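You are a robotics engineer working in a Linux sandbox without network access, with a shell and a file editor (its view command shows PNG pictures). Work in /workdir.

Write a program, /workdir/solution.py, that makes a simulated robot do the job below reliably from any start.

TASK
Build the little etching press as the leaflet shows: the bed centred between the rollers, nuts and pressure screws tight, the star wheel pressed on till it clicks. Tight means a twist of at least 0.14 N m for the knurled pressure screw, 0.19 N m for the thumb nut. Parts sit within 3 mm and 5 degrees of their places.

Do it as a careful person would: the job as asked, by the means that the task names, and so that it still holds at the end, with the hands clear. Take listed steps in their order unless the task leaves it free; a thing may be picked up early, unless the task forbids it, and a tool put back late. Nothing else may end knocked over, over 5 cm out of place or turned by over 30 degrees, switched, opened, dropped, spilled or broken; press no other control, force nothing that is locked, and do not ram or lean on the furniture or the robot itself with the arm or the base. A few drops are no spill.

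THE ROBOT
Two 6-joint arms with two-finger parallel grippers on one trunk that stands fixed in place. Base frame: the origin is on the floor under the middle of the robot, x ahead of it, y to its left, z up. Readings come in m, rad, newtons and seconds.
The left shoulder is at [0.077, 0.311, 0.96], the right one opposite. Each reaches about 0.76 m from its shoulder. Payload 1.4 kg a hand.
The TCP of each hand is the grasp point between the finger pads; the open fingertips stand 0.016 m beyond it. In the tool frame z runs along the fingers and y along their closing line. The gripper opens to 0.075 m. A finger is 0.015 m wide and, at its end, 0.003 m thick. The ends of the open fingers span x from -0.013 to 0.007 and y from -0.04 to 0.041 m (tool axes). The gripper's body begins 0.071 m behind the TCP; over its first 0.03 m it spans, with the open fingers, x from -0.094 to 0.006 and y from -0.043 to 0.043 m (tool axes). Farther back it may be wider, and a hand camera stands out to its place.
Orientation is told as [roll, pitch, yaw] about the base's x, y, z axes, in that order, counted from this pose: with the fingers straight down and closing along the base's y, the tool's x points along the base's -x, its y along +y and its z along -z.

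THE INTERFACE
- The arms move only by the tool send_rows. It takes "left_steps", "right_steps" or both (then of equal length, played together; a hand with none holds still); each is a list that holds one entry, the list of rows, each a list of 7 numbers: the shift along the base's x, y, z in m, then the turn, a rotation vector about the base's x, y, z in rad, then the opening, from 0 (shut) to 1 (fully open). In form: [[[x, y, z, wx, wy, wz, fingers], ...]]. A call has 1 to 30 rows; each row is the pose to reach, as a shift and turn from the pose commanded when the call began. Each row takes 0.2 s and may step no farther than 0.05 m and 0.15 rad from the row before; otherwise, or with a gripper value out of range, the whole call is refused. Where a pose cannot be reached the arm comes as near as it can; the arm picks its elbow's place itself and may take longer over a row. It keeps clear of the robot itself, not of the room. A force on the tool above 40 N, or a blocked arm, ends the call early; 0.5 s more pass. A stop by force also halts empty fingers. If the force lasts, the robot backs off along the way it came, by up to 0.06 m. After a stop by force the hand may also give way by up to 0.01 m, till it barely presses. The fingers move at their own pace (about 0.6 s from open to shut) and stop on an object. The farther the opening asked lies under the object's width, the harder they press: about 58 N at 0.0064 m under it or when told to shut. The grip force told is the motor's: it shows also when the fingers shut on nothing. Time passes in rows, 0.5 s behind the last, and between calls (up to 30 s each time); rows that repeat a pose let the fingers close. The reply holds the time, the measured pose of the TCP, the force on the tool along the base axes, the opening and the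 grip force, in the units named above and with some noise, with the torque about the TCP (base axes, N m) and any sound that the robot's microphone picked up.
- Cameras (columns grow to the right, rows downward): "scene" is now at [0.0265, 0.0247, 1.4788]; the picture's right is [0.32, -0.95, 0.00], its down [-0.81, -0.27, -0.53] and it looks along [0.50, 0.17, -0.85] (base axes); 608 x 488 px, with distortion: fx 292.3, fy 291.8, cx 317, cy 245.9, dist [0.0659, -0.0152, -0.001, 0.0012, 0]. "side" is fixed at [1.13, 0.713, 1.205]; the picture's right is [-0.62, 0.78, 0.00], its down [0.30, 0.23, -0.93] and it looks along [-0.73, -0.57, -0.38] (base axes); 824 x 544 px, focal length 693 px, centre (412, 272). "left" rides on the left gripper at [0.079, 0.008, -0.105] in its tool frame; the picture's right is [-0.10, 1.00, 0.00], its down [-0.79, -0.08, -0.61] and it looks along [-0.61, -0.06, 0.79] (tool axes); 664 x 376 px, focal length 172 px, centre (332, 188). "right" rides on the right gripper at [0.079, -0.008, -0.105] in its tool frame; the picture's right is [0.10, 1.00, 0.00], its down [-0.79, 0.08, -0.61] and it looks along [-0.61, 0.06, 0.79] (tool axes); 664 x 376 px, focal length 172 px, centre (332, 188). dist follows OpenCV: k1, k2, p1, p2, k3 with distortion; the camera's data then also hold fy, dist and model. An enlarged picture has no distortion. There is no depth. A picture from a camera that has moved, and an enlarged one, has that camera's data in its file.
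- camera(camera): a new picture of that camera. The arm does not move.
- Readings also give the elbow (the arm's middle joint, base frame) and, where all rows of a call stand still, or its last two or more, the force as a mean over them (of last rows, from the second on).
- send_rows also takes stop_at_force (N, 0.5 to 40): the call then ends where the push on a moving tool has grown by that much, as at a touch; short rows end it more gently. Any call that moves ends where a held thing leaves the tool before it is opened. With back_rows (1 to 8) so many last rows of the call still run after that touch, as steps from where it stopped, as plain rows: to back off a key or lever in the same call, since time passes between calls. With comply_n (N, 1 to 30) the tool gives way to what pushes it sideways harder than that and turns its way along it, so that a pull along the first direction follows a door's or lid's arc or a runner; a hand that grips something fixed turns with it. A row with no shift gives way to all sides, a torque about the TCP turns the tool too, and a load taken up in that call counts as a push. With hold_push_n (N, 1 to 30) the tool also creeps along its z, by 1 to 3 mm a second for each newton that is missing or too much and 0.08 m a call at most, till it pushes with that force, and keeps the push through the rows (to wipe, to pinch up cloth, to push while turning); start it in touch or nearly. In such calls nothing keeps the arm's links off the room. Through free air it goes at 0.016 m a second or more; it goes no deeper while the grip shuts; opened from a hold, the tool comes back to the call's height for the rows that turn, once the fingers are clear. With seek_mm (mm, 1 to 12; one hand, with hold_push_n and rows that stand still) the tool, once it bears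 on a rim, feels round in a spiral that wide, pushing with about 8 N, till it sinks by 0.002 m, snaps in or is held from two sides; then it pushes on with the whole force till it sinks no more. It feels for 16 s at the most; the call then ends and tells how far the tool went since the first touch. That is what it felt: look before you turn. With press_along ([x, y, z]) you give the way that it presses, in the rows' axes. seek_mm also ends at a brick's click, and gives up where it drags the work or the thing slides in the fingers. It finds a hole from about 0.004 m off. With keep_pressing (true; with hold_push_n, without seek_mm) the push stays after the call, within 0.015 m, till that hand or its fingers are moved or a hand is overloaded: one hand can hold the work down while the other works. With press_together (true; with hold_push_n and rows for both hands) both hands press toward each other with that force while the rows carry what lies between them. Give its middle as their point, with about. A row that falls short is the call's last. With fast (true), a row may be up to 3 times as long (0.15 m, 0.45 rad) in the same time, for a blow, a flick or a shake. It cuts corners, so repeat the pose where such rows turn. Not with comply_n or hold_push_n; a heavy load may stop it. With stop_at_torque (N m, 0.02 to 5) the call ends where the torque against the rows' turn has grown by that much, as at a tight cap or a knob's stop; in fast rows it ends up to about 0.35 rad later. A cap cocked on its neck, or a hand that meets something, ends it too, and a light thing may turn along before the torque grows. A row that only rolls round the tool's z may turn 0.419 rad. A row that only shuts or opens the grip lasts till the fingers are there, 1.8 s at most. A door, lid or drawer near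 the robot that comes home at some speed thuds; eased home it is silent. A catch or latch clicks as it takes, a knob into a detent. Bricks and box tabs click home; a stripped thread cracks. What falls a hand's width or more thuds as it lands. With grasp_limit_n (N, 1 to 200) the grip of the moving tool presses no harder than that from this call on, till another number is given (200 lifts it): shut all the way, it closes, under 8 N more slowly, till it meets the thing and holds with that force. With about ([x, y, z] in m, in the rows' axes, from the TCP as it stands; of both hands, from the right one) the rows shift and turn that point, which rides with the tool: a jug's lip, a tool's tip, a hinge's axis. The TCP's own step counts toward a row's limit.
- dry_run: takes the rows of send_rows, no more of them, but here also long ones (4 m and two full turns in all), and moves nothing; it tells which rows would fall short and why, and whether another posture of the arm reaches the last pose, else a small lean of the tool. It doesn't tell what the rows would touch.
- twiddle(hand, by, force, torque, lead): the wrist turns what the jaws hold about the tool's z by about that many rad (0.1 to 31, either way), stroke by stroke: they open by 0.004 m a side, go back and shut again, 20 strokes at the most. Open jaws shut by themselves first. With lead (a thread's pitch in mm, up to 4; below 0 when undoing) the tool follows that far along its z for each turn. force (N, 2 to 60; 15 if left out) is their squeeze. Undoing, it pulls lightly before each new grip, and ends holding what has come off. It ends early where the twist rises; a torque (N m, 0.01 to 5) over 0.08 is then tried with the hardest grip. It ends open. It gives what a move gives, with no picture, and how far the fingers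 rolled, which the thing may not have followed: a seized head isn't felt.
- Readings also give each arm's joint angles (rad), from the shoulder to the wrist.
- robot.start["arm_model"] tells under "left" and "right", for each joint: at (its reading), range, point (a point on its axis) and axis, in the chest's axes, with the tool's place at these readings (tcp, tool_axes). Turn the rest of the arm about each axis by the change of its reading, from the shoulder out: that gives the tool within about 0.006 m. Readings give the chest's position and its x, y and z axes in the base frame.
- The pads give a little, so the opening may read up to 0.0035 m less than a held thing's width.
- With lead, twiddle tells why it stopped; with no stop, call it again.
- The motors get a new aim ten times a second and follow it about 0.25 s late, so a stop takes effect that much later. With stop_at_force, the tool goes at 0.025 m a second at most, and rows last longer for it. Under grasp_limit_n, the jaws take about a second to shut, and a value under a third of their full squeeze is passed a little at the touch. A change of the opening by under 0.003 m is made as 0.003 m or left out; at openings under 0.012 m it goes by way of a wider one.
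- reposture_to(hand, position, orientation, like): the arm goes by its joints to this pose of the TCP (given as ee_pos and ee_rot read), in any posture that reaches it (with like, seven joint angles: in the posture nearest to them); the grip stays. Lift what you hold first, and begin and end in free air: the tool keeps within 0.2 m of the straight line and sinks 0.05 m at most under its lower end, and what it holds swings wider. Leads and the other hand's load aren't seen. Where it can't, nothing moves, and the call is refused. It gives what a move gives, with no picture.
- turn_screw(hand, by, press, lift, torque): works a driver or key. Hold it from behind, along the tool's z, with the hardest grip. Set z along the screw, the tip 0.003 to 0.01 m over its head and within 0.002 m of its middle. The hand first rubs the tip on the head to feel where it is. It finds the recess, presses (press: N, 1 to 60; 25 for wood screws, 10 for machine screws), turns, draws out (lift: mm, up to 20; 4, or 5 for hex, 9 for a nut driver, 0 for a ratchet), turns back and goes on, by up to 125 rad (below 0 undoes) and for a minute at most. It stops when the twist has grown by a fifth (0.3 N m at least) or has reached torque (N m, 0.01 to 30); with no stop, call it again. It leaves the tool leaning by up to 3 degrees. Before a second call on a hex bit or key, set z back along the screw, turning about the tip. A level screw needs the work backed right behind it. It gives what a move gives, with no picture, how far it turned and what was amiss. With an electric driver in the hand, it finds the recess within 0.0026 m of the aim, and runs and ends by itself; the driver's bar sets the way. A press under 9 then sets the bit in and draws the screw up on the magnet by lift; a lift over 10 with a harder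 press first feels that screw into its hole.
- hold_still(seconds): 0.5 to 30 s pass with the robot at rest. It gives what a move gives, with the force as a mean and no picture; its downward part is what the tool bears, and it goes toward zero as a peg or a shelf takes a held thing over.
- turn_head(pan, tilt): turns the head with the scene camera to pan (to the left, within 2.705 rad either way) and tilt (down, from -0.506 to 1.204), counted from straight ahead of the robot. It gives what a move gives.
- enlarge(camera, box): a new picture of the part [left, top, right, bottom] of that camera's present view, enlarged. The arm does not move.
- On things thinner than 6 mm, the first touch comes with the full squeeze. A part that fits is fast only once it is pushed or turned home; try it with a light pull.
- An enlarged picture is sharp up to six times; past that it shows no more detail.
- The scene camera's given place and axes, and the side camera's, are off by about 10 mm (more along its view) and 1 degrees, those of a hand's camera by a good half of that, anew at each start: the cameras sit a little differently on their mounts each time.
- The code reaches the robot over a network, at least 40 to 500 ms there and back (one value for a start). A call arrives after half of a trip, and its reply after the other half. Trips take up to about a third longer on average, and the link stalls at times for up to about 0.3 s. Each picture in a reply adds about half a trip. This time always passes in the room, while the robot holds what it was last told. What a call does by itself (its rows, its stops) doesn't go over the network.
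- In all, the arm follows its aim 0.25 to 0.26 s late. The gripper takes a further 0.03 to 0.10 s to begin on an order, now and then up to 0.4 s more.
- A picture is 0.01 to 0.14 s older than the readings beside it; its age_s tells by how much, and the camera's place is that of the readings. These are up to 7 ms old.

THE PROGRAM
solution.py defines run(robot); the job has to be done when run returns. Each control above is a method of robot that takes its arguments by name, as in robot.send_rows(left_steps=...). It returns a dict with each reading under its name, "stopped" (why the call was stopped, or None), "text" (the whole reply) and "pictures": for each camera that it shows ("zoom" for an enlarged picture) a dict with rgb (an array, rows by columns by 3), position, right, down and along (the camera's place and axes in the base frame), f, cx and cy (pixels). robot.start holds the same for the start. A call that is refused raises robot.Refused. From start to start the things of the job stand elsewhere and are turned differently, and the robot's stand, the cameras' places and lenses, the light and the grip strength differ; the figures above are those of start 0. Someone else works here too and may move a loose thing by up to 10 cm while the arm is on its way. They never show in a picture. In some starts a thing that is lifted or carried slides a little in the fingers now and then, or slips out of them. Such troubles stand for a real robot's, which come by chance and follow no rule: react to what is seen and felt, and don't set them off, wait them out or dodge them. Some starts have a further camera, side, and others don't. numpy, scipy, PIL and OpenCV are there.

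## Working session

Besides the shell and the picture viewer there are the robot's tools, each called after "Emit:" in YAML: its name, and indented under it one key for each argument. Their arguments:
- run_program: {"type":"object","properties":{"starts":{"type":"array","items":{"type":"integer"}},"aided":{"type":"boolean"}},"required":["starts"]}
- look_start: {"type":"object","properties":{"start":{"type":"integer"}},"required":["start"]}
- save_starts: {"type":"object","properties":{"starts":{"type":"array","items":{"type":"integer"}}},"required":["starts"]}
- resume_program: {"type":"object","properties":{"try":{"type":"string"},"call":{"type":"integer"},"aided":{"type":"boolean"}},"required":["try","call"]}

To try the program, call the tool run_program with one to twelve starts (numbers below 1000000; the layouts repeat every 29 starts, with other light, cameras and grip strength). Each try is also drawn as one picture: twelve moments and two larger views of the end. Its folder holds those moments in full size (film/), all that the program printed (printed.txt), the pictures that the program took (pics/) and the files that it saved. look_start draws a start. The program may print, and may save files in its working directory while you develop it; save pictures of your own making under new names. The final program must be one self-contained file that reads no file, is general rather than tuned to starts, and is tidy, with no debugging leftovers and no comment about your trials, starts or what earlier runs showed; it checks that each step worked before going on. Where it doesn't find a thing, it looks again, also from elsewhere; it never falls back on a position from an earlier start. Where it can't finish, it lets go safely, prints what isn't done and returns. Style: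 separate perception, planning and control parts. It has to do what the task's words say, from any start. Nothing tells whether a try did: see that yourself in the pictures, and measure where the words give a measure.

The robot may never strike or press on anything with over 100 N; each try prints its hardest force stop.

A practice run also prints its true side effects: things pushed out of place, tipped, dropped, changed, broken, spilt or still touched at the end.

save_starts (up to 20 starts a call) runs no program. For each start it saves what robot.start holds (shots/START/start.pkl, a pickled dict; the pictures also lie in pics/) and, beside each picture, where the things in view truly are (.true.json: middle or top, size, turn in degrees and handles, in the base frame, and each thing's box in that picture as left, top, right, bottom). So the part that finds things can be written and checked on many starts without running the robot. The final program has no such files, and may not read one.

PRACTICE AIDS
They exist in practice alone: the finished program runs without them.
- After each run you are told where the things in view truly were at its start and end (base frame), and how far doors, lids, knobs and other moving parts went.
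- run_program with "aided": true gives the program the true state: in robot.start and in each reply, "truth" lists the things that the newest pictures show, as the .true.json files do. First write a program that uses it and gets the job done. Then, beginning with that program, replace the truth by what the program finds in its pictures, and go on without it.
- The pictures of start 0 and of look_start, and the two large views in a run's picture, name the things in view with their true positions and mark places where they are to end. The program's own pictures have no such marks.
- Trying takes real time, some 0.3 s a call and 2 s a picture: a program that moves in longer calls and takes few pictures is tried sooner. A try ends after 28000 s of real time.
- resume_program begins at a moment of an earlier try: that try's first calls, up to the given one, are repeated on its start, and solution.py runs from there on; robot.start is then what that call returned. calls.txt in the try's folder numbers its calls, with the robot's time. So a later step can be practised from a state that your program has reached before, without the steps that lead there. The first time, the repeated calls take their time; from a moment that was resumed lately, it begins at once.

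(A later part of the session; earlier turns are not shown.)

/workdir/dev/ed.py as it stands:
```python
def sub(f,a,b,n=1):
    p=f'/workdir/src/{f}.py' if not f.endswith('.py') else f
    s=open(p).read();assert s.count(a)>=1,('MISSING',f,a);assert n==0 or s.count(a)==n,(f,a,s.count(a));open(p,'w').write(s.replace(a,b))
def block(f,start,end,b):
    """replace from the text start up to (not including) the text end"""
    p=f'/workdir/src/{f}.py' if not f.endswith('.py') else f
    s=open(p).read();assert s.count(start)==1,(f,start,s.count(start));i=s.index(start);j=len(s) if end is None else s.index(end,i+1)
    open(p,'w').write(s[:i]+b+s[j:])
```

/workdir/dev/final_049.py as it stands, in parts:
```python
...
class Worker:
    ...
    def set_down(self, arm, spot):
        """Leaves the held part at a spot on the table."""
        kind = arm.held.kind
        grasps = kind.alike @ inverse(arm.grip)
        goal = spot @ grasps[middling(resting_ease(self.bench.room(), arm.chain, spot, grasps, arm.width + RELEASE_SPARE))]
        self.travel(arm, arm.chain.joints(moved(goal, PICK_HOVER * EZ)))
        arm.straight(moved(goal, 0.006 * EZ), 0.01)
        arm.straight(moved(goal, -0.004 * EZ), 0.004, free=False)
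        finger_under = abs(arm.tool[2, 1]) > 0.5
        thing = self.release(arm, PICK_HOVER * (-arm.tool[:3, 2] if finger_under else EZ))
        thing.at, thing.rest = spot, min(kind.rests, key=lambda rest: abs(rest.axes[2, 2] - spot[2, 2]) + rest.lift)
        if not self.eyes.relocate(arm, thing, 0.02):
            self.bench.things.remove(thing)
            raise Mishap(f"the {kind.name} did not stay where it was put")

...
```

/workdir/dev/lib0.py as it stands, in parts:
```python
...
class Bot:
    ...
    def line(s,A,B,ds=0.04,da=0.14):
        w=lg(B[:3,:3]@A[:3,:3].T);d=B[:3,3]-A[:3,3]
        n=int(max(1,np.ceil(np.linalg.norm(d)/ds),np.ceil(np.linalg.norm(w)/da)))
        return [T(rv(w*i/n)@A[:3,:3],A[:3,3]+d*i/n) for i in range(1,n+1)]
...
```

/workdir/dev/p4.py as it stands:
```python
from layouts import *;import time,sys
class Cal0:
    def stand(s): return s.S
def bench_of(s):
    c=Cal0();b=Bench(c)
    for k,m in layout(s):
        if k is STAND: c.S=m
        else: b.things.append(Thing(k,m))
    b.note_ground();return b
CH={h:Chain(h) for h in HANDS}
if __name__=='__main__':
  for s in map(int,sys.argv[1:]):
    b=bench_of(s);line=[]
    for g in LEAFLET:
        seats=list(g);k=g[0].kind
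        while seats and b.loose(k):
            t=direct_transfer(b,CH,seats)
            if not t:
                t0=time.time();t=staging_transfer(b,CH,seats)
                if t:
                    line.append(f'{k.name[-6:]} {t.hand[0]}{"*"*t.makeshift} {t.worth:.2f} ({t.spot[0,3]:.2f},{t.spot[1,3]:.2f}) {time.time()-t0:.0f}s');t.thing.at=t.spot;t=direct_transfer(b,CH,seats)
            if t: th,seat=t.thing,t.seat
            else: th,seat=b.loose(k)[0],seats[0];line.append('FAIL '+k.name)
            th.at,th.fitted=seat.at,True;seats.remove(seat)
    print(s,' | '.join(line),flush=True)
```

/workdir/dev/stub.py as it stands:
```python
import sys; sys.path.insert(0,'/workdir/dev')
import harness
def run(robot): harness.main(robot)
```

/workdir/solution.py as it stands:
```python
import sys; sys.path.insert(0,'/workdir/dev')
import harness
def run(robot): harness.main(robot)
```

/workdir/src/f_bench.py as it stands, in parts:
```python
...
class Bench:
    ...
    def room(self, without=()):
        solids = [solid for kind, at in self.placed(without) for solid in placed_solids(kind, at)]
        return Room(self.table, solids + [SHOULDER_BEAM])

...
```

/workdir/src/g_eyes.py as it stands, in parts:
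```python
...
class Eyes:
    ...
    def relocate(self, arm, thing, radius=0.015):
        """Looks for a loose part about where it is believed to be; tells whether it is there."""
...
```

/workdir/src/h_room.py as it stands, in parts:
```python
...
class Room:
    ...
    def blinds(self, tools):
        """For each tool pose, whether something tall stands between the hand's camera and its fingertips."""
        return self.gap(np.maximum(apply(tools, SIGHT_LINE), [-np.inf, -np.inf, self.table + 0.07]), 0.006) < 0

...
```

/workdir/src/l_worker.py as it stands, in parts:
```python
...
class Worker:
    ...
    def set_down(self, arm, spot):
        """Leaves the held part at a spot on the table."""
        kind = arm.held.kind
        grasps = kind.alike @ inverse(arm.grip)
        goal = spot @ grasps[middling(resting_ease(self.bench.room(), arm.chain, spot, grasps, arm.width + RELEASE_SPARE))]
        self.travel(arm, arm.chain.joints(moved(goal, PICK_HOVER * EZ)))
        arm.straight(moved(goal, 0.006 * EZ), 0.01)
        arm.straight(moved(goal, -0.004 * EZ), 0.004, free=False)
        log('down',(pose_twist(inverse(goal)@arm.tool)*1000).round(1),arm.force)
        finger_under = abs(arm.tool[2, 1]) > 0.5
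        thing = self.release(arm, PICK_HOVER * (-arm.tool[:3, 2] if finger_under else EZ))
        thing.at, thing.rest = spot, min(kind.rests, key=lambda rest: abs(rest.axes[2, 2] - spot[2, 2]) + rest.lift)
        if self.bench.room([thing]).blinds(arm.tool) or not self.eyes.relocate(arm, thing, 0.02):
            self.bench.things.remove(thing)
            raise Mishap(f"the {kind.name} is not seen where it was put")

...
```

```bash
cd /workdir/dev; python - <<'E'
from ed import *
sub('l_worker','''        if self.bench.room([thing]).blinds(arm.tool) or not self.eyes.relocate(arm, thing, 0.02):
''','''        if not (self.bench.room([thing]).blinds(arm.tool) or self.eyes.relocate(arm, thing, 0.02)):
''')
sub('l_worker','is not seen where it was put','did not stay where it was put')
sub('/workdir/dev/p4.py','''            if t: th,seat''','''            if t and b.room([t.thing]).blinds(t.thing.at@t.grasp): line.append('BLIND '+k.name)
            if t: th,seat''')
E
(python p4.py $(seq 0 14) > /tmp/a.txt 2>&1 &  python p4.py $(seq 15 28) > /tmp/b.txt 2>&1; wait); cat /tmp/a.txt /tmp/b.txt | sed 's/ ([-0-9.,]*)//g' | cut -c1-150
```

```text
0 bridge l* 0.67 3s
1 roller l 1.27 13s
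2 bridge l* 0.59 4s
3 
4 bridge l* 0.51 3s
5  block r* 0.26 3s | FAIL bridge | mb nut r 1.13 5s
6 
7  block r 0.74 1s
8 roller l 1.28 7s
9  block r 0.68 2s | bridge l* 0.18 2s
10 bridge l* 0.64 3s
11  block l* 0.51 4s | bridge l* 0.64 6s | bridge l* 0.44 3s
12 
13 bridge l* 0.45 2s |  screw r 0.80 8s
14 bridge l* 0.61 8s | bridge l* 0.44 3s
15  block l* 0.42 3s
16  block l 0.71 3s | bridge l* 0.53 3s
17 bridge l* 0.33 5s | bridge l* 0.20 2s
18 bridge l* 0.51 3s
19 roller l 1.26 7s | bridge l* 0.61 3s
20 roller l 1.27 7s |  block r* 0.42 2s | bridge l* 0.63 3s
21 FAIL bridge
22 FAIL bearing block
23 roller l 1.29 16s |  block r* 0.35 3s | bridge l* 0.53 3s
24 
25 bridge l* 0.43 3s | mb nut r 1.10 12s
26  block r 0.65 2s
27 
28 roller l 1.14 8s | bridge l* 0.65 3s
```

```bash
cd /workdir; grep "SNAPSHOT 1[13]" runs/050_start121/log.txt; echo /workdir/runs/050_start121/state_11.pkl > dev/resume.txt; echo "released stop11" > dev/flags.txt
```

```text
[ 903 1595.7 2438] SNAPSHOT 11 call 903
[1139 2082.1 3425] SNAPSHOT 13 call 1139
```

Emit:
resume_program:
  try: "050_start121"
  call: 903
  aided: true

```text
start 121: the program ran to its end; ended at 1635 s after 28 calls; force stops 0; side effects: none; picture: runs/051_start121/film.png
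truly, at the start (base frame, m): press stand middle [0.544, 0.152, 0.825], turned -88.0 degrees; long drive roller middle [0.451, 0.441, 0.765], turned 15.0 degrees; short pressure roller middle [0.526, 0.459, 0.765], turned 176.0 degrees; press bed middle [0.542, 0.292, 0.751], turned -88.0 degrees; bearing block middle [0.378, -0.008, 0.754], turned 40.0 degrees; bridge middle [0.358, 0.377, 0.748], turned 18.0 degrees; bearing block middle [0.683, -0.038, 0.754], turned -37.0 degrees; bridge middle [0.686, 0.204, 0.748], turned 1.0 degrees; knurled pressure screw middle [0.713, -0.156, 0.768], turned -69.0 degrees; thumb nut middle [0.404, -0.098, 0.747], turned -101.0 degrees; thumb nut middle [0.559, -0.17, 0.747], turned -74.0 degrees; knurled pressure screw middle [0.734, -0.212, 0.768], turned -69.0 degrees; thumb nut middle [0.544, -0.257, 0.747], turned -67.0 degrees; thumb nut middle [0.601, -0.258, 0.747], turned -67.0 degrees; star wheel middle [0.55, -0.037, 0.754], turned -159.0 degrees; roller cradle middle [0.488, 0.456, 0.747], turned -85.0 degrees
truly, at the end (base frame, m): press stand middle [0.544, 0.128, 0.825], turned -88.0 degrees; long drive roller middle [0.544, 0.117, 0.812], turned -178.0 degrees; short pressure roller middle [0.545, 0.127, 0.854], turned 2.0 degrees; press bed middle [0.545, 0.128, 0.841], turned -86.0 degrees; bearing block middle [0.542, 0.187, 0.874], turned 92.0 degrees; bridge middle [0.543, 0.187, 0.898], turned 93.0 degrees; bearing block middle [0.546, 0.069, 0.874], turned -88.0 degrees; bridge middle [0.546, 0.07, 0.898], turned 92.0 degrees; knurled pressure screw middle [0.713, -0.156, 0.768], turned -69.0 degrees; thumb nut middle [0.586, 0.189, 0.909], turned -51.0 degrees; thumb nut middle [0.59, 0.071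, 0.909], turned -47.0 degrees; knurled pressure screw middle [0.734, -0.212, 0.768], turned -69.0 degrees; thumb nut middle [0.503, 0.068, 0.909], turned -53.0 degrees; thumb nut middle [0.498, 0.186, 0.909], turned -45.0 degrees; star wheel middle [0.55, -0.037, 0.754], turned -159.0 degrees; roller cradle middle [0.487, 0.456, 0.747], turned -85.0 degrees
```

```bash
cd /workdir; ls runs | tail -1; grep -v "close\|track" $(ls -d runs/051*)/log.txt | cut -c1-150 | head -40
```

```text
051_start121
[   0 1596.6 2122] RESUME /workdir/runs/050_start121/state_11.pkl
[ 904 1602.5 2125] MOVED press stand [544.0, 128.0, 825.0, -88.0]
[ 904 1602.5 2125] MOVED press bed [583.0, 130.0, 841.0, -88.0]
[ 906 1602.5 2127] seated [39.6, 1.0, -0.9, -2.9, 1.1, 6.2]
[ 909 1609.8 2132] seated [38.3, 0.8, 1.0, -0.6, -0.2, 6.6]
[ 913 1614.5 2139] seated [38.5, 0.8, 0.9, 6.0, -2.0, 6.4]
[ 916 1617.2 2150] seated [31.6, 0.1, 4.7, -2.6, -45.8, 2.6]
[ 919 1620.7 2161] seated [31.0, 0.3, 2.4, -11.0, -16.5, 3.0]
[ 922 1623.6 2171] MOVED press bed [543.0, 128.0, 841.0, -87.0]
[ 922 1623.6 2172] seated [0.9, 0.7, 1.2, -1.6, -10.3, 28.9]
[ 925 1626.6 2181] seated [-1.5, 0.1, 1.1, -1.0, -5.4, 26.7]
[ 926 1629.3 2186] MOVED press bed [545.0, 128.0, 841.0, -86.0]
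[ 931 1633.8 2193] seated [0.7, 0.2, 1.3, 0.3, 0.1, 27.4]
[ 931 1633.8 2193] SNAPSHOT 11 call 931
[ 931 1633.8 2193] ABORT
```

```bash
cd /workdir; echo "released stop7" > dev/flags.txt; cmp dev/stub.py solution.py
```

```text
(no output)
```

Emit:
run_program:
  starts: [118,120,124,125,126,127,128,129,130,131,132,133]
  aided: true

```text
start 118: the program ran to its end; ended at 443 s after 335 calls; force stops 0; side effects: none; picture: runs/052_start118/film.png
truly, at the start (base frame, m): press stand middle [0.508, 0.079, 0.825], turned -81.0 degrees; long drive roller middle [0.481, 0.414, 0.765], turned 29.0 degrees; short pressure roller middle [0.549, 0.449, 0.765], turned -171.0 degrees; press bed middle [0.466, 0.244, 0.751], turned -95.0 degrees; bearing block middle [0.311, 0.165, 0.754], turned -104.0 degrees; bridge middle [0.629, 0.345, 0.748], turned -7.0 degrees; bearing block middle [0.339, 0.013, 0.754], turned 121.0 degrees; bridge middle [0.664, 0.225, 0.748], turned 45.0 degrees; knurled pressure screw middle [0.674, -0.112, 0.768], turned -128.0 degrees; thumb nut middle [0.381, -0.197, 0.747], turned 84.0 degrees; thumb nut middle [0.362, -0.082, 0.747], turned -114.0 degrees; knurled pressure screw middle [0.636, -0.159, 0.768], turned -128.0 degrees; thumb nut middle [0.327, -0.312, 0.747], turned -91.0 degrees; thumb nut middle [0.479, -0.322, 0.747], turned -57.0 degrees; star wheel middle [0.479, -0.101, 0.754], turned -174.0 degrees; roller cradle middle [0.513, 0.437, 0.747], turned -71.0 degrees
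truly, at the end (base frame, m): press stand middle [0.508, 0.079, 0.825], turned -81.0 degrees; long drive roller middle [0.509, 0.067, 0.812], turned 9.0 degrees; short pressure roller middle [0.508, 0.079, 0.854], turned -171.0 degrees; press bed middle [0.509, 0.079, 0.841], turned -81.0 degrees; bearing block middle [0.517, 0.021, 0.874], turned -81.0 degrees; bridge middle [0.517, 0.021, 0.898], turned -81.0 degrees; bearing block middle [0.498, 0.137, 0.874], turned 99.0 degrees; bridge middle [0.499, 0.137, 0.898], turned 99.0 degrees; knurled pressure screw middle [0.674, -0.112, 0.768], turned -128.0 degrees; thumb nut middle [0.381, -0.197, 0.747], turned 84.0 degrees; thumb nut middle [0.362, -0.082, 0.747], turned -114.0 degrees; knurled pressure screw middle [0.636, -0.159, 0.768], turned -128.0 degrees; thumb nut middle [0.327, -0.312, 0.747], turned -91.0 degrees; thumb nut middle [0.479, -0.322, 0.747], turned -57.0 degrees; star wheel middle [0.479, -0.101, 0.754], turned -174.0 degrees; screw holder middle [0.655, -0.136, 0.75], turned -128.0 degrees

start 120: the program ran to its end; ended at 536 s after 321 calls; force stops 0; side effects: none; picture: runs/052_start120/film.png
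truly, at the start (base frame, m): press stand middle [0.474, 0.035, 0.825], turned -86.0 degrees; long drive roller middle [0.38, 0.364, 0.765], turned 8.0 degrees; short pressure roller middle [0.456, 0.374, 0.765], turned 169.0 degrees; press bed middle [0.485, 0.183, 0.751], turned -94.0 degrees; bearing block middle [0.392, -0.449, 0.754], turned 28.0 degrees; bridge middle [0.623, 0.456, 0.748], turned 160.0 degrees; bearing block middle [0.315, 0.012, 0.754], turned -49.0 degrees; bridge middle [0.677, 0.108, 0.748], turned 152.0 degrees; knurled pressure screw middle [0.565, -0.325, 0.768], turned -98.0 degrees; thumb nut middle [0.381, -0.229, 0.747], turned -61.0 degrees; thumb nut middle [0.43, -0.227, 0.747], turned -88.0 degrees; knurled pressure screw middle [0.557, -0.384, 0.768], turned -98.0 degrees; thumb nut middle [0.317, -0.247, 0.747], turned -120.0 degrees; thumb nut middle [0.473, -0.299, 0.747], turned 83.0 degrees; star wheel middle [0.563, -0.15, 0.754], turned -44.0 degrees; roller cradle middle [0.418, 0.375, 0.747], turned -92.0 degrees
truly, at the end (base frame, m): press stand middle [0.474, 0.035, 0.825], turned -86.0 degrees; long drive roller middle [0.476, 0.023, 0.812], turned 4.0 degrees; short pressure roller middle [0.474, 0.034, 0.854], turned 4.0 degrees; press bed middle [0.475, 0.036, 0.841], turned -86.0 degrees; bearing block middle [0.479, -0.024, 0.875], turned 94.0 degrees; bridge middle [0.471, 0.094, 0.898], turned 94.0 degrees; bearing block middle [0.47, 0.094, 0.874], turned -86.0 degrees; bridge middle [0.479, -0.024, 0.898], turned 94.0 degrees; knurled pressure screw middle [0.565, -0.325, 0.768], turned -98.0 degrees; thumb nut middle [0.381, -0.229, 0.747], turned -61.0 degrees; thumb nut middle [0.43, -0.227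, 0.747], turned -88.0 degrees; knurled pressure screw middle [0.557, -0.384, 0.768], turned -98.0 degrees; thumb nut middle [0.317, -0.247, 0.747], turned -120.0 degrees; thumb nut middle [0.473, -0.299, 0.747], turned 83.0 degrees; star wheel middle [0.563, -0.15, 0.754], turned -44.0 degrees; roller cradle middle [0.417, 0.375, 0.747], turned -92.0 degrees

start 124: the program ran to its end; ended at 734 s after 378 calls; force stops 0; side effects: none; picture: runs/052_start124/film.png
truly, at the start (base frame, m): press stand middle [0.5, -0.031, 0.825], turned -92.0 degrees; long drive roller middle [0.374, 0.349, 0.765], turned -20.0 degrees; short pressure roller middle [0.446, 0.322, 0.765], turned 141.0 degrees; press bed middle [0.447, 0.137, 0.751], turned -97.0 degrees; bearing block middle [0.337, 0.014, 0.754], turned 77.0 degrees; bridge middle [0.564, 0.447, 0.748], turned -25.0 degrees; bearing block middle [0.329, -0.225, 0.754], turned -1.0 degrees; bridge middle [0.631, 0.16, 0.748], turned -154.0 degrees; knurled pressure screw middle [0.548, -0.365, 0.768], turned -77.0 degrees; thumb nut middle [0.391, -0.338, 0.747], turned 110.0 degrees; thumb nut middle [0.441, -0.328, 0.747], turned -96.0 degrees; knurled pressure screw middle [0.562, -0.423, 0.768], turned -77.0 degrees; thumb nut middle [0.448, -0.448, 0.747], turned -58.0 degrees; thumb nut middle [0.355, -0.395, 0.747], turned -98.0 degrees; star wheel middle [0.491, -0.203, 0.754], turned -46.0 degrees; roller cradle middle [0.413, 0.341, 0.747], turned -120.0 degrees
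truly, at the end (base frame, m): press stand middle [0.5, -0.031, 0.825], turned -92.0 degrees; long drive roller middle [0.499, -0.043, 0.812], turned 178.0 degrees; short pressure roller middle [0.499, -0.032, 0.854], turned -2.0 degrees; press bed middle [0.5, -0.032, 0.841], turned -92.0 degrees; bearing block middle [0.501, 0.028, 0.874], turned 88.0 degrees; bridge middle [0.501, 0.029, 0.898], turned -92.0 degrees; bearing block middle [0.497, -0.09, 0.875], turned -92.0 degrees; bridge middle [0.497, -0.09, 0.898], turned -92.0 degrees; knurled pressure screw middle [0.548, -0.365, 0.768], turned -77.0 degrees; thumb nut middle [0.391, -0.338, 0.747], turned 110.0 degrees; thumb nut middle [0.441, -0.328, 0.747], turned -96.0 degrees; knurled pressure screw middle [0.562, -0.423, 0.768], turned -77.0 degrees; thumb nut middle [0.448, -0.448, 0.747], turned -58.0 degrees; thumb nut middle [0.355, -0.395, 0.747], turned -98.0 degrees; star wheel middle [0.398, -0.204, 0.754], turned -46.0 degrees; leaflet middle [0.806, -0.094, 0.873], turned -95.0 degrees

start 125: the program ran to its end; ended at 577 s after 442 calls; force stops 0; side effects: none; picture: runs/052_start125/film.png
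truly, at the start (base frame, m): press stand middle [0.579, 0.079, 0.825], turned -85.0 degrees; long drive roller middle [0.388, 0.402, 0.765], turned 12.0 degrees; short pressure roller middle [0.463, 0.416, 0.765], turned 172.0 degrees; press bed middle [0.515, 0.232, 0.751], turned -88.0 degrees; bearing block middle [0.378, 0.037, 0.754], turned -92.0 degrees; bridge middle [0.768, 0.449, 0.748], turned -104.0 degrees; bearing block middle [0.371, -0.323, 0.754], turned 84.0 degrees; bridge middle [0.593, 0.475, 0.748], turned 39.0 degrees; knurled pressure screw middle [0.562, -0.207, 0.768], turned -80.0 degrees; thumb nut middle [0.465, -0.14, 0.747], turned 178.0 degrees; thumb nut middle [0.362, -0.206, 0.747], turned -97.0 degrees; knurled pressure screw middle [0.572, -0.266, 0.768], turned -80.0 degrees; thumb nut middle [0.429, -0.296, 0.747], turned -69.0 degrees; thumb nut middle [0.503, -0.267, 0.747], turned -70.0 degrees; star wheel middle [0.617, -0.098, 0.754], turned -1.0 degrees; screw holder middle [0.567, -0.237, 0.75], turned -80.0 degrees
truly, at the end (base frame, m): press stand middle [0.579, 0.079, 0.825], turned -85.0 degrees; long drive roller middle [0.581, 0.068, 0.812], turned 5.0 degrees; short pressure roller middle [0.579, 0.079, 0.854], turned 5.0 degrees; press bed middle [0.579, 0.078, 0.841], turned -85.0 degrees; bearing block middle [0.574, 0.138, 0.874], turned 95.0 degrees; bridge middle [0.585, 0.02, 0.898], turned -85.0 degrees; bearing block middle [0.585, 0.02, 0.874], turned 95.0 degrees; bridge middle [0.574, 0.138, 0.898], turned 95.0 degrees; knurled pressure screw middle [0.562, -0.207, 0.768], turned -80.0 degrees; thumb nut middle [0.465, -0.14, 0.747], turned 178.0 degrees; thumb nut middle [0.362, -0.206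, 0.747], turned -97.0 degrees; knurled pressure screw middle [0.572, -0.266, 0.768], turned -80.0 degrees; thumb nut middle [0.45, -0.367, 0.747], turned -67.0 degrees; thumb nut middle [0.503, -0.267, 0.747], turned -70.0 degrees; star wheel middle [0.617, -0.098, 0.754], turned -1.0 degrees; leaflet middle [0.844, 0.028, 0.873], turned -87.0 degrees
trouble: the bearing block is not in the hand
trouble: the left arm was stopped on its way: stopped in row 5 (left hand): the held thing left the tool; the commanded pose is now the measured one

start 126: the program ran to its end; ended at 494 s after 337 calls; force stops 0; side effects: none; picture: runs/052_start126/film.png
truly, at the start (base frame, m): press stand middle [0.404, 0.039, 0.825], turned -98.0 degrees; long drive roller middle [0.293, 0.355, 0.765], turned -2.0 degrees; short pressure roller middle [0.37, 0.35, 0.765], turned 159.0 degrees; press bed middle [0.408, 0.192, 0.751], turned -92.0 degrees; bearing block middle [0.387, -0.415, 0.754], turned -73.0 degrees; bridge middle [0.642, 0.142, 0.748], turned -13.0 degrees; bearing block middle [0.611, -0.005, 0.754], turned 133.0 degrees; bridge middle [0.514, 0.361, 0.748], turned 113.0 degrees; knurled pressure screw middle [0.496, -0.293, 0.768], turned -99.0 degrees; thumb nut middle [0.262, -0.143, 0.747], turned -110.0 degrees; thumb nut middle [0.369, -0.285, 0.747], turned -92.0 degrees; knurled pressure screw middle [0.487, -0.352, 0.768], turned -99.0 degrees; thumb nut middle [0.292, -0.296, 0.747], turned -98.0 degrees; thumb nut middle [0.378, -0.366, 0.747], turned -62.0 degrees; star wheel middle [0.423, -0.147, 0.754], turned -50.0 degrees; roller cradle middle [0.333, 0.358, 0.747], turned -102.0 degrees
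truly, at the end (base frame, m): press stand middle [0.404, 0.039, 0.825], turned -98.0 degrees; long drive roller middle [0.403, 0.027, 0.812], turned -8.0 degrees; short pressure roller middle [0.404, 0.04, 0.854], turned -7.0 degrees; press bed middle [0.405, 0.039, 0.841], turned 82.0 degrees; bearing block middle [0.396, -0.02, 0.874], turned -98.0 degrees; bridge middle [0.395, -0.02, 0.898], turned -98.0 degrees; bearing block middle [0.412, 0.098, 0.875], turned 82.0 degrees; bridge middle [0.412, 0.098, 0.898], turned 82.0 degrees; knurled pressure screw middle [0.496, -0.293, 0.768], turned -99.0 degrees; thumb nut middle [0.262, -0.143, 0.747], turned -110.0 degrees; thumb nut middle [0.369, -0.285, 0.747], turned -92.0 degrees; knurled pressure screw middle [0.487, -0.352, 0.768], turned -99.0 degrees; thumb nut middle [0.292, -0.296, 0.747], turned -98.0 degrees; thumb nut middle [0.378, -0.366, 0.747], turned -62.0 degrees; star wheel middle [0.423, -0.147, 0.754], turned -50.0 degrees; screw holder middle [0.491, -0.322, 0.75], turned -99.0 degrees

start 127: the program ran to its end; ended at 573 s after 375 calls; force stops 0; side effects: none; picture: runs/052_start127/film.png
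truly, at the start (base frame, m): press stand middle [0.493, 0.095, 0.825], turned -99.0 degrees; long drive roller middle [0.478, 0.439, 0.765], turned -12.0 degrees; short pressure roller middle [0.553, 0.421, 0.765], turned 148.0 degrees; press bed middle [0.482, 0.248, 0.751], turned -91.0 degrees; bearing block middle [0.317, -0.195, 0.754], turned 46.0 degrees; bridge middle [0.728, 0.448, 0.748], turned -9.0 degrees; bearing block middle [0.315, 0.145, 0.754], turned 109.0 degrees; bridge middle [0.664, 0.262, 0.748], turned -21.0 degrees; knurled pressure screw middle [0.552, -0.258, 0.768], turned -70.0 degrees; thumb nut middle [0.338, -0.072, 0.747], turned -84.0 degrees; thumb nut middle [0.38, -0.213, 0.747], turned 157.0 degrees; knurled pressure screw middle [0.573, -0.314, 0.768], turned -70.0 degrees; thumb nut middle [0.391, -0.154, 0.747], turned 174.0 degrees; thumb nut middle [0.443, -0.204, 0.747], turned -61.0 degrees; star wheel middle [0.576, -0.097, 0.754], turned -44.0 degrees; roller cradle middle [0.518, 0.435, 0.747], turned -113.0 degrees
truly, at the end (base frame, m): press stand middle [0.493, 0.095, 0.825], turned -99.0 degrees; long drive roller middle [0.492, 0.083, 0.812], turned -9.0 degrees; short pressure roller middle [0.493, 0.095, 0.854], turned -9.0 degrees; press bed middle [0.493, 0.094, 0.841], turned -99.0 degrees; bearing block middle [0.502, 0.153, 0.874], turned 81.0 degrees; bridge middle [0.484, 0.037, 0.898], turned -99.0 degrees; bearing block middle [0.484, 0.037, 0.874], turned 81.0 degrees; bridge middle [0.503, 0.153, 0.898], turned -99.0 degrees; knurled pressure screw middle [0.552, -0.258, 0.768], turned -70.0 degrees; thumb nut middle [0.338, -0.072, 0.747], turned -84.0 degrees; thumb nut middle [0.38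, -0.213, 0.747], turned 157.0 degrees; knurled pressure screw middle [0.573, -0.314, 0.768], turned -70.0 degrees; thumb nut middle [0.391, -0.154, 0.747], turned 174.0 degrees; thumb nut middle [0.443, -0.204, 0.747], turned -61.0 degrees; star wheel middle [0.576, -0.097, 0.754], turned -44.0 degrees; leaflet middle [0.843, 0.026, 0.873], turned -85.0 degrees

start 128: the program ran to its end; ended at 469 s after 329 calls; force stops 0; side effects: none; picture: runs/052_start128/film.png
truly, at the start (base frame, m): press stand middle [0.56, 0.033, 0.825], turned 93.0 degrees; long drive roller middle [0.344, 0.373, 0.765], turned 8.0 degrees; short pressure roller middle [0.42, 0.382, 0.765], turned 169.0 degrees; press bed middle [0.486, 0.192, 0.751], turned -96.0 degrees; bearing block middle [0.534, -0.338, 0.754], turned 172.0 degrees; bridge middle [0.674, 0.351, 0.748], turned -143.0 degrees; bearing block middle [0.39, -0.098, 0.754], turned -33.0 degrees; bridge middle [0.538, 0.359, 0.748], turned 20.0 degrees; knurled pressure screw middle [0.644, -0.286, 0.768], turned -80.0 degrees; thumb nut middle [0.399, -0.193, 0.747], turned -16.0 degrees; thumb nut middle [0.316, -0.24, 0.747], turned -89.0 degrees; knurled pressure screw middle [0.654, -0.345, 0.768], turned -80.0 degrees; thumb nut middle [0.419, -0.377, 0.747], turned -102.0 degrees; thumb nut middle [0.373, -0.267, 0.747], turned 9.0 degrees; star wheel middle [0.532, -0.143, 0.754], turned -45.0 degrees; roller cradle middle [0.382, 0.383, 0.747], turned -92.0 degrees
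truly, at the end (base frame, m): press stand middle [0.56, 0.033, 0.825], turned 93.0 degrees; long drive roller middle [0.561, 0.02, 0.812], turned 3.0 degrees; short pressure roller middle [0.56, 0.032, 0.854], turned 3.0 degrees; press bed middle [0.559, 0.032, 0.841], turned -87.0 degrees; bearing block middle [0.557, 0.093, 0.874], turned -87.0 degrees; bridge middle [0.564, -0.026, 0.898], turned -87.0 degrees; bearing block middle [0.563, -0.026, 0.875], turned -87.0 degrees; bridge middle [0.557, 0.093, 0.898], turned 93.0 degrees; knurled pressure screw middle [0.644, -0.286, 0.768], turned -80.0 degrees; thumb nut middle [0.399, -0.193, 0.747], turned -16.0 degrees; thumb nut middle [0.316, -0.24, 0.747], turned -89.0 degrees; knurled pressure screw middle [0.654, -0.345, 0.768], turned -80.0 degrees; thumb nut middle [0.419, -0.377, 0.747], turned -102.0 degrees; thumb nut middle [0.373, -0.267, 0.747], turned 9.0 degrees; star wheel middle [0.532, -0.143, 0.754], turned -45.0 degrees; leaflet middle [0.834, 0.039, 0.873], turned -86.0 degrees

start 129: the program ran to its end; ended at 593 s after 361 calls; force stops 0; side effects: none; picture: runs/052_start129/film.png
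truly, at the start (base frame, m): press stand middle [0.619, 0.142, 0.825], turned -96.0 degrees; long drive roller middle [0.427, 0.456, 0.765], turned 48.0 degrees; short pressure roller middle [0.48, 0.511, 0.765], turned -152.0 degrees; press bed middle [0.492, 0.306, 0.751], turned -95.0 degrees; bearing block middle [0.419, 0.088, 0.754], turned 30.0 degrees; bridge middle [0.682, 0.534, 0.748], turned 78.0 degrees; bearing block middle [0.35, 0.111, 0.754], turned -119.0 degrees; bridge middle [0.703, 0.327, 0.748], turned -2.0 degrees; knurled pressure screw middle [0.67, -0.199, 0.768], turned -58.0 degrees; thumb nut middle [0.427, -0.046, 0.747], turned -72.0 degrees; thumb nut middle [0.379, -0.169, 0.747], turned -10.0 degrees; knurled pressure screw middle [0.701, -0.25, 0.768], turned -58.0 degrees; thumb nut middle [0.47, -0.279, 0.747], turned -107.0 degrees; thumb nut middle [0.391, -0.218, 0.747], turned -80.0 degrees; star wheel middle [0.552, -0.042, 0.754], turned -41.0 degrees; roller cradle middle [0.45, 0.488, 0.747], turned -53.0 degrees
truly, at the end (base frame, m): press stand middle [0.619, 0.142, 0.825], turned -96.0 degrees; long drive roller middle [0.618, 0.131, 0.812], turned -6.0 degrees; short pressure roller middle [0.619, 0.141, 0.854], turned -6.0 degrees; press bed middle [0.62, 0.144, 0.841], turned -96.0 degrees; bearing block middle [0.614, 0.083, 0.875], turned 84.0 degrees; bridge middle [0.625, 0.201, 0.898], turned 85.0 degrees; bearing block middle [0.625, 0.2, 0.874], turned -96.0 degrees; bridge middle [0.614, 0.083, 0.898], turned 85.0 degrees; knurled pressure screw middle [0.67, -0.199, 0.768], turned -58.0 degrees; thumb nut middle [0.427, -0.046, 0.747], turned -72.0 degrees; thumb nut middle [0.379, -0.169,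 0.747], turned -10.0 degrees; knurled pressure screw middle [0.701, -0.25, 0.768], turned -58.0 degrees; thumb nut middle [0.47, -0.279, 0.747], turned -107.0 degrees; thumb nut middle [0.391, -0.218, 0.747], turned -80.0 degrees; star wheel middle [0.552, -0.042, 0.754], turned -41.0 degrees; leaflet middle [0.873, 0.101, 0.873], turned -94.0 degrees

start 130: the program ran to its end; ended at 474 s after 359 calls; force stops 0; side effects: none; picture: runs/052_start130/film.png
truly, at the start (base frame, m): press stand middle [0.504, -0.012, 0.825], turned 97.0 degrees; long drive roller middle [0.448, 0.307, 0.765], turned -15.0 degrees; short pressure roller middle [0.522, 0.285, 0.765], turned 145.0 degrees; press bed middle [0.477, 0.145, 0.751], turned -88.0 degrees; bearing block middle [0.34, 0.04, 0.754], turned -147.0 degrees; bridge middle [0.733, 0.309, 0.748], turned -26.0 degrees; bearing block middle [0.409, -0.433, 0.754], turned 157.0 degrees; bridge middle [0.657, 0.241, 0.748], turned -5.0 degrees; knurled pressure screw middle [0.539, -0.357, 0.768], turned -83.0 degrees; thumb nut middle [0.385, -0.174, 0.747], turned -111.0 degrees; thumb nut middle [0.391, -0.317, 0.747], turned -116.0 degrees; knurled pressure screw middle [0.547, -0.416, 0.768], turned -83.0 degrees; thumb nut middle [0.34, -0.359, 0.747], turned 175.0 degrees; thumb nut middle [0.439, -0.358, 0.747], turned -85.0 degrees; star wheel middle [0.582, -0.218, 0.754], turned -49.0 degrees; roller cradle middle [0.488, 0.301, 0.747], turned -116.0 degrees
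truly, at the end (base frame, m): press stand middle [0.504, -0.012, 0.825], turned 97.0 degrees; long drive roller middle [0.506, -0.023, 0.812], turned 7.0 degrees; short pressure roller middle [0.504, -0.013, 0.854], turned 7.0 degrees; press bed middle [0.504, -0.011, 0.841], turned -83.0 degrees; bearing block middle [0.497, 0.046, 0.874], turned -83.0 degrees; bridge middle [0.511, -0.071, 0.898], turned -83.0 degrees; bearing block middle [0.512, -0.071, 0.874], turned 97.0 degrees; bridge middle [0.498, 0.047, 0.898], turned -83.0 degrees; knurled pressure screw middle [0.539, -0.357, 0.768], turned -83.0 degrees; thumb nut middle [0.385, -0.174, 0.747], turned -111.0 degrees; thumb nut middle [0.391, -0.317, 0.747], turned -116.0 degrees; knurled pressure screw middle [0.547, -0.416, 0.768], turned -83.0 degrees; thumb nut middle [0.34, -0.359, 0.747], turned 175.0 degrees; thumb nut middle [0.439, -0.358, 0.747], turned -85.0 degrees; star wheel middle [0.582, -0.218, 0.754], turned -49.0 degrees; leaflet middle [0.82, 0.023, 0.873], turned -87.0 degrees

start 131: the program ran to its end; ended at 486 s after 320 calls; force stops 0; side effects: none; picture: runs/052_start131/film.png
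truly, at the start (base frame, m): press stand middle [0.454, 0.088, 0.825], turned -95.0 degrees; long drive roller middle [0.355, 0.392, 0.765], turned 22.0 degrees; short pressure roller middle [0.427, 0.419, 0.765], turned -177.0 degrees; press bed middle [0.518, 0.256, 0.751], turned -90.0 degrees; bearing block middle [0.658, 0.12, 0.754], turned -77.0 degrees; bridge middle [0.548, 0.485, 0.748], turned 165.0 degrees; bearing block middle [0.415, -0.052, 0.754], turned 156.0 degrees; bridge middle [0.556, 0.349, 0.748], turned 76.0 degrees; knurled pressure screw middle [0.582, -0.24, 0.768], turned -77.0 degrees; thumb nut middle [0.406, -0.117, 0.747], turned -80.0 degrees; thumb nut middle [0.395, -0.195, 0.747], turned -76.0 degrees; knurled pressure screw middle [0.595, -0.299, 0.768], turned -77.0 degrees; thumb nut middle [0.484, -0.276, 0.747], turned -62.0 degrees; thumb nut middle [0.404, -0.268, 0.747], turned -164.0 degrees; star wheel middle [0.547, -0.095, 0.754], turned -51.0 degrees; roller cradle middle [0.39, 0.412, 0.747], turned -78.0 degrees
truly, at the end (base frame, m): press stand middle [0.454, 0.088, 0.825], turned -95.0 degrees; long drive roller middle [0.453, 0.076, 0.812], turned -5.0 degrees; short pressure roller middle [0.454, 0.088, 0.854], turned -5.0 degrees; press bed middle [0.454, 0.088, 0.841], turned -95.0 degrees; bearing block middle [0.459, 0.147, 0.874], turned -95.0 degrees; bridge middle [0.448, 0.03, 0.898], turned 85.0 degrees; bearing block middle [0.448, 0.029, 0.874], turned 85.0 degrees; bridge middle [0.459, 0.147, 0.898], turned 85.0 degrees; knurled pressure screw middle [0.582, -0.24, 0.768], turned -77.0 degrees; thumb nut middle [0.406, -0.117, 0.747], turned -80.0 degrees; thumb nut middle [0.395, -0.195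, 0.747], turned -76.0 degrees; knurled pressure screw middle [0.595, -0.299, 0.768], turned -77.0 degrees; thumb nut middle [0.484, -0.276, 0.747], turned -62.0 degrees; thumb nut middle [0.404, -0.268, 0.747], turned -164.0 degrees; star wheel middle [0.547, -0.095, 0.754], turned -51.0 degrees; leaflet middle [0.796, -0.018, 0.873], turned -91.0 degrees

start 132: the program ran to its end; ended at 510 s after 391 calls; force stops 0; side effects: none; picture: runs/052_start132/film.png
truly, at the start (base frame, m): press stand middle [0.536, 0.049, 0.825], turned -92.0 degrees; long drive roller middle [0.387, 0.387, 0.765], turned -2.0 degrees; short pressure roller middle [0.464, 0.384, 0.765], turned 159.0 degrees; press bed middle [0.487, 0.2, 0.751], turned -84.0 degrees; bearing block middle [0.321, 0.099, 0.754], turned 90.0 degrees; bridge middle [0.542, 0.411, 0.748], turned -3.0 degrees; bearing block middle [0.508, -0.458, 0.754], turned -115.0 degrees; bridge middle [0.66, 0.254, 0.748], turned -166.0 degrees; knurled pressure screw middle [0.564, -0.297, 0.768], turned -99.0 degrees; thumb nut middle [0.306, -0.162, 0.747], turned -89.0 degrees; thumb nut middle [0.566, -0.174, 0.747], turned -110.0 degrees; knurled pressure screw middle [0.555, -0.356, 0.768], turned -99.0 degrees; thumb nut middle [0.437, -0.263, 0.747], turned -85.0 degrees; thumb nut middle [0.554, -0.22, 0.747], turned -84.0 degrees; star wheel middle [0.44, -0.12, 0.754], turned -157.0 degrees; roller cradle middle [0.427, 0.391, 0.747], turned -102.0 degrees
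truly, at the end (base frame, m): press stand middle [0.536, 0.049, 0.825], turned -92.0 degrees; long drive roller middle [0.536, 0.036, 0.812], turned -2.0 degrees; short pressure roller middle [0.536, 0.05, 0.854], turned -2.0 degrees; press bed middle [0.535, 0.049, 0.841], turned -92.0 degrees; bearing block middle [0.539, 0.108, 0.875], turned 88.0 degrees; bridge middle [0.539, 0.108, 0.898], turned -93.0 degrees; bearing block middle [0.534, -0.011, 0.874], turned -92.0 degrees; bridge middle [0.534, -0.011, 0.898], turned -92.0 degrees; knurled pressure screw middle [0.564, -0.297, 0.768], turned -99.0 degrees; thumb nut middle [0.306, -0.162, 0.747], turned -89.0 degrees; thumb nut middle [0.566, -0.174, 0.747], turned -110.0 degrees; knurled pressure screw middle [0.555, -0.356, 0.768], turned -99.0 degrees; thumb nut middle [0.437, -0.263, 0.747], turned -85.0 degrees; thumb nut middle [0.554, -0.22, 0.747], turned -84.0 degrees; star wheel middle [0.44, -0.12, 0.754], turned -157.0 degrees; leaflet middle [0.839, -0.003, 0.873], turned -95.0 degrees
trouble: the bridge is not where it was
trouble: the fingers missed the bridge

start 133: the program ran to its end; ended at 687 s after 409 calls; force stops 0; side effects: none; picture: runs/052_start133/film.png
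truly, at the start (base frame, m): press stand middle [0.584, -0.02, 0.825], turned -97.0 degrees; long drive roller middle [0.49, 0.316, 0.765], turned 9.0 degrees; short pressure roller middle [0.566, 0.326, 0.765], turned 169.0 degrees; press bed middle [0.527, 0.159, 0.751], turned -94.0 degrees; bearing block middle [0.423, -0.099, 0.754], turned 33.0 degrees; bridge middle [0.735, 0.446, 0.748], turned 25.0 degrees; bearing block middle [0.489, -0.197, 0.754], turned 125.0 degrees; bridge middle [0.786, 0.306, 0.748], turned 77.0 degrees; knurled pressure screw middle [0.696, -0.372, 0.768], turned -96.0 degrees; thumb nut middle [0.462, -0.327, 0.747], turned -117.0 degrees; thumb nut middle [0.513, -0.299, 0.747], turned -98.0 degrees; knurled pressure screw middle [0.689, -0.431, 0.768], turned -96.0 degrees; thumb nut middle [0.561, -0.423, 0.747], turned -96.0 degrees; thumb nut middle [0.414, -0.354, 0.747], turned -103.0 degrees; star wheel middle [0.664, -0.239, 0.754], turned -39.0 degrees; roller cradle middle [0.528, 0.327, 0.747], turned -91.0 degrees
truly, at the end (base frame, m): press stand middle [0.584, -0.02, 0.825], turned -97.0 degrees; long drive roller middle [0.583, -0.031, 0.812], turned 173.0 degrees; short pressure roller middle [0.584, -0.021, 0.854], turned -7.0 degrees; press bed middle [0.583, -0.019, 0.841], turned -98.0 degrees; bearing block middle [0.591, 0.039, 0.874], turned 82.0 degrees; bridge middle [0.592, 0.039, 0.898], turned 83.0 degrees; bearing block middle [0.577, -0.079, 0.874], turned 83.0 degrees; bridge middle [0.577, -0.079, 0.898], turned -97.0 degrees; knurled pressure screw middle [0.696, -0.372, 0.768], turned -96.0 degrees; thumb nut middle [0.462, -0.327, 0.747], turned -117.0 degrees; thumb nut middle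 [0.513, -0.299, 0.747], turned -98.0 degrees; knurled pressure screw middle [0.689, -0.431, 0.768], turned -96.0 degrees; thumb nut middle [0.561, -0.423, 0.747], turned -96.0 degrees; thumb nut middle [0.414, -0.354, 0.747], turned -103.0 degrees; star wheel middle [0.664, -0.239, 0.754], turned -39.0 degrees; leaflet middle [0.875, 0.018, 0.873], turned -92.0 degrees
trouble: the bridge did not stay where it was put
trouble: the bridge is not where it was
```

```bash
cd /workdir; ls; cat dev/flags.txt; cat solution.py; wc -l src/*.py
```

```text
dev
pics
runs
shots
solution.py
src
start0
released stop7
import sys; sys.path.insert(0,'/workdir/dev')
import harness
def run(robot): harness.main(robot)
     8 src/_head.py
   218 src/a_geometry.py
   106 src/b_mesh.py
   221 src/c_parts.py
   183 src/d_edges.py
    75 src/e_calibration.py
   145 src/f_bench.py
   352 src/g_eyes.py
   144 src/h_room.py
   361 src/i_plans.py
   161 src/k_arm.py
   353 src/l_worker.py
   223 src/m_threads.py
   107 src/n_wheel.py
   148 src/o_job.py
  2805 total
```

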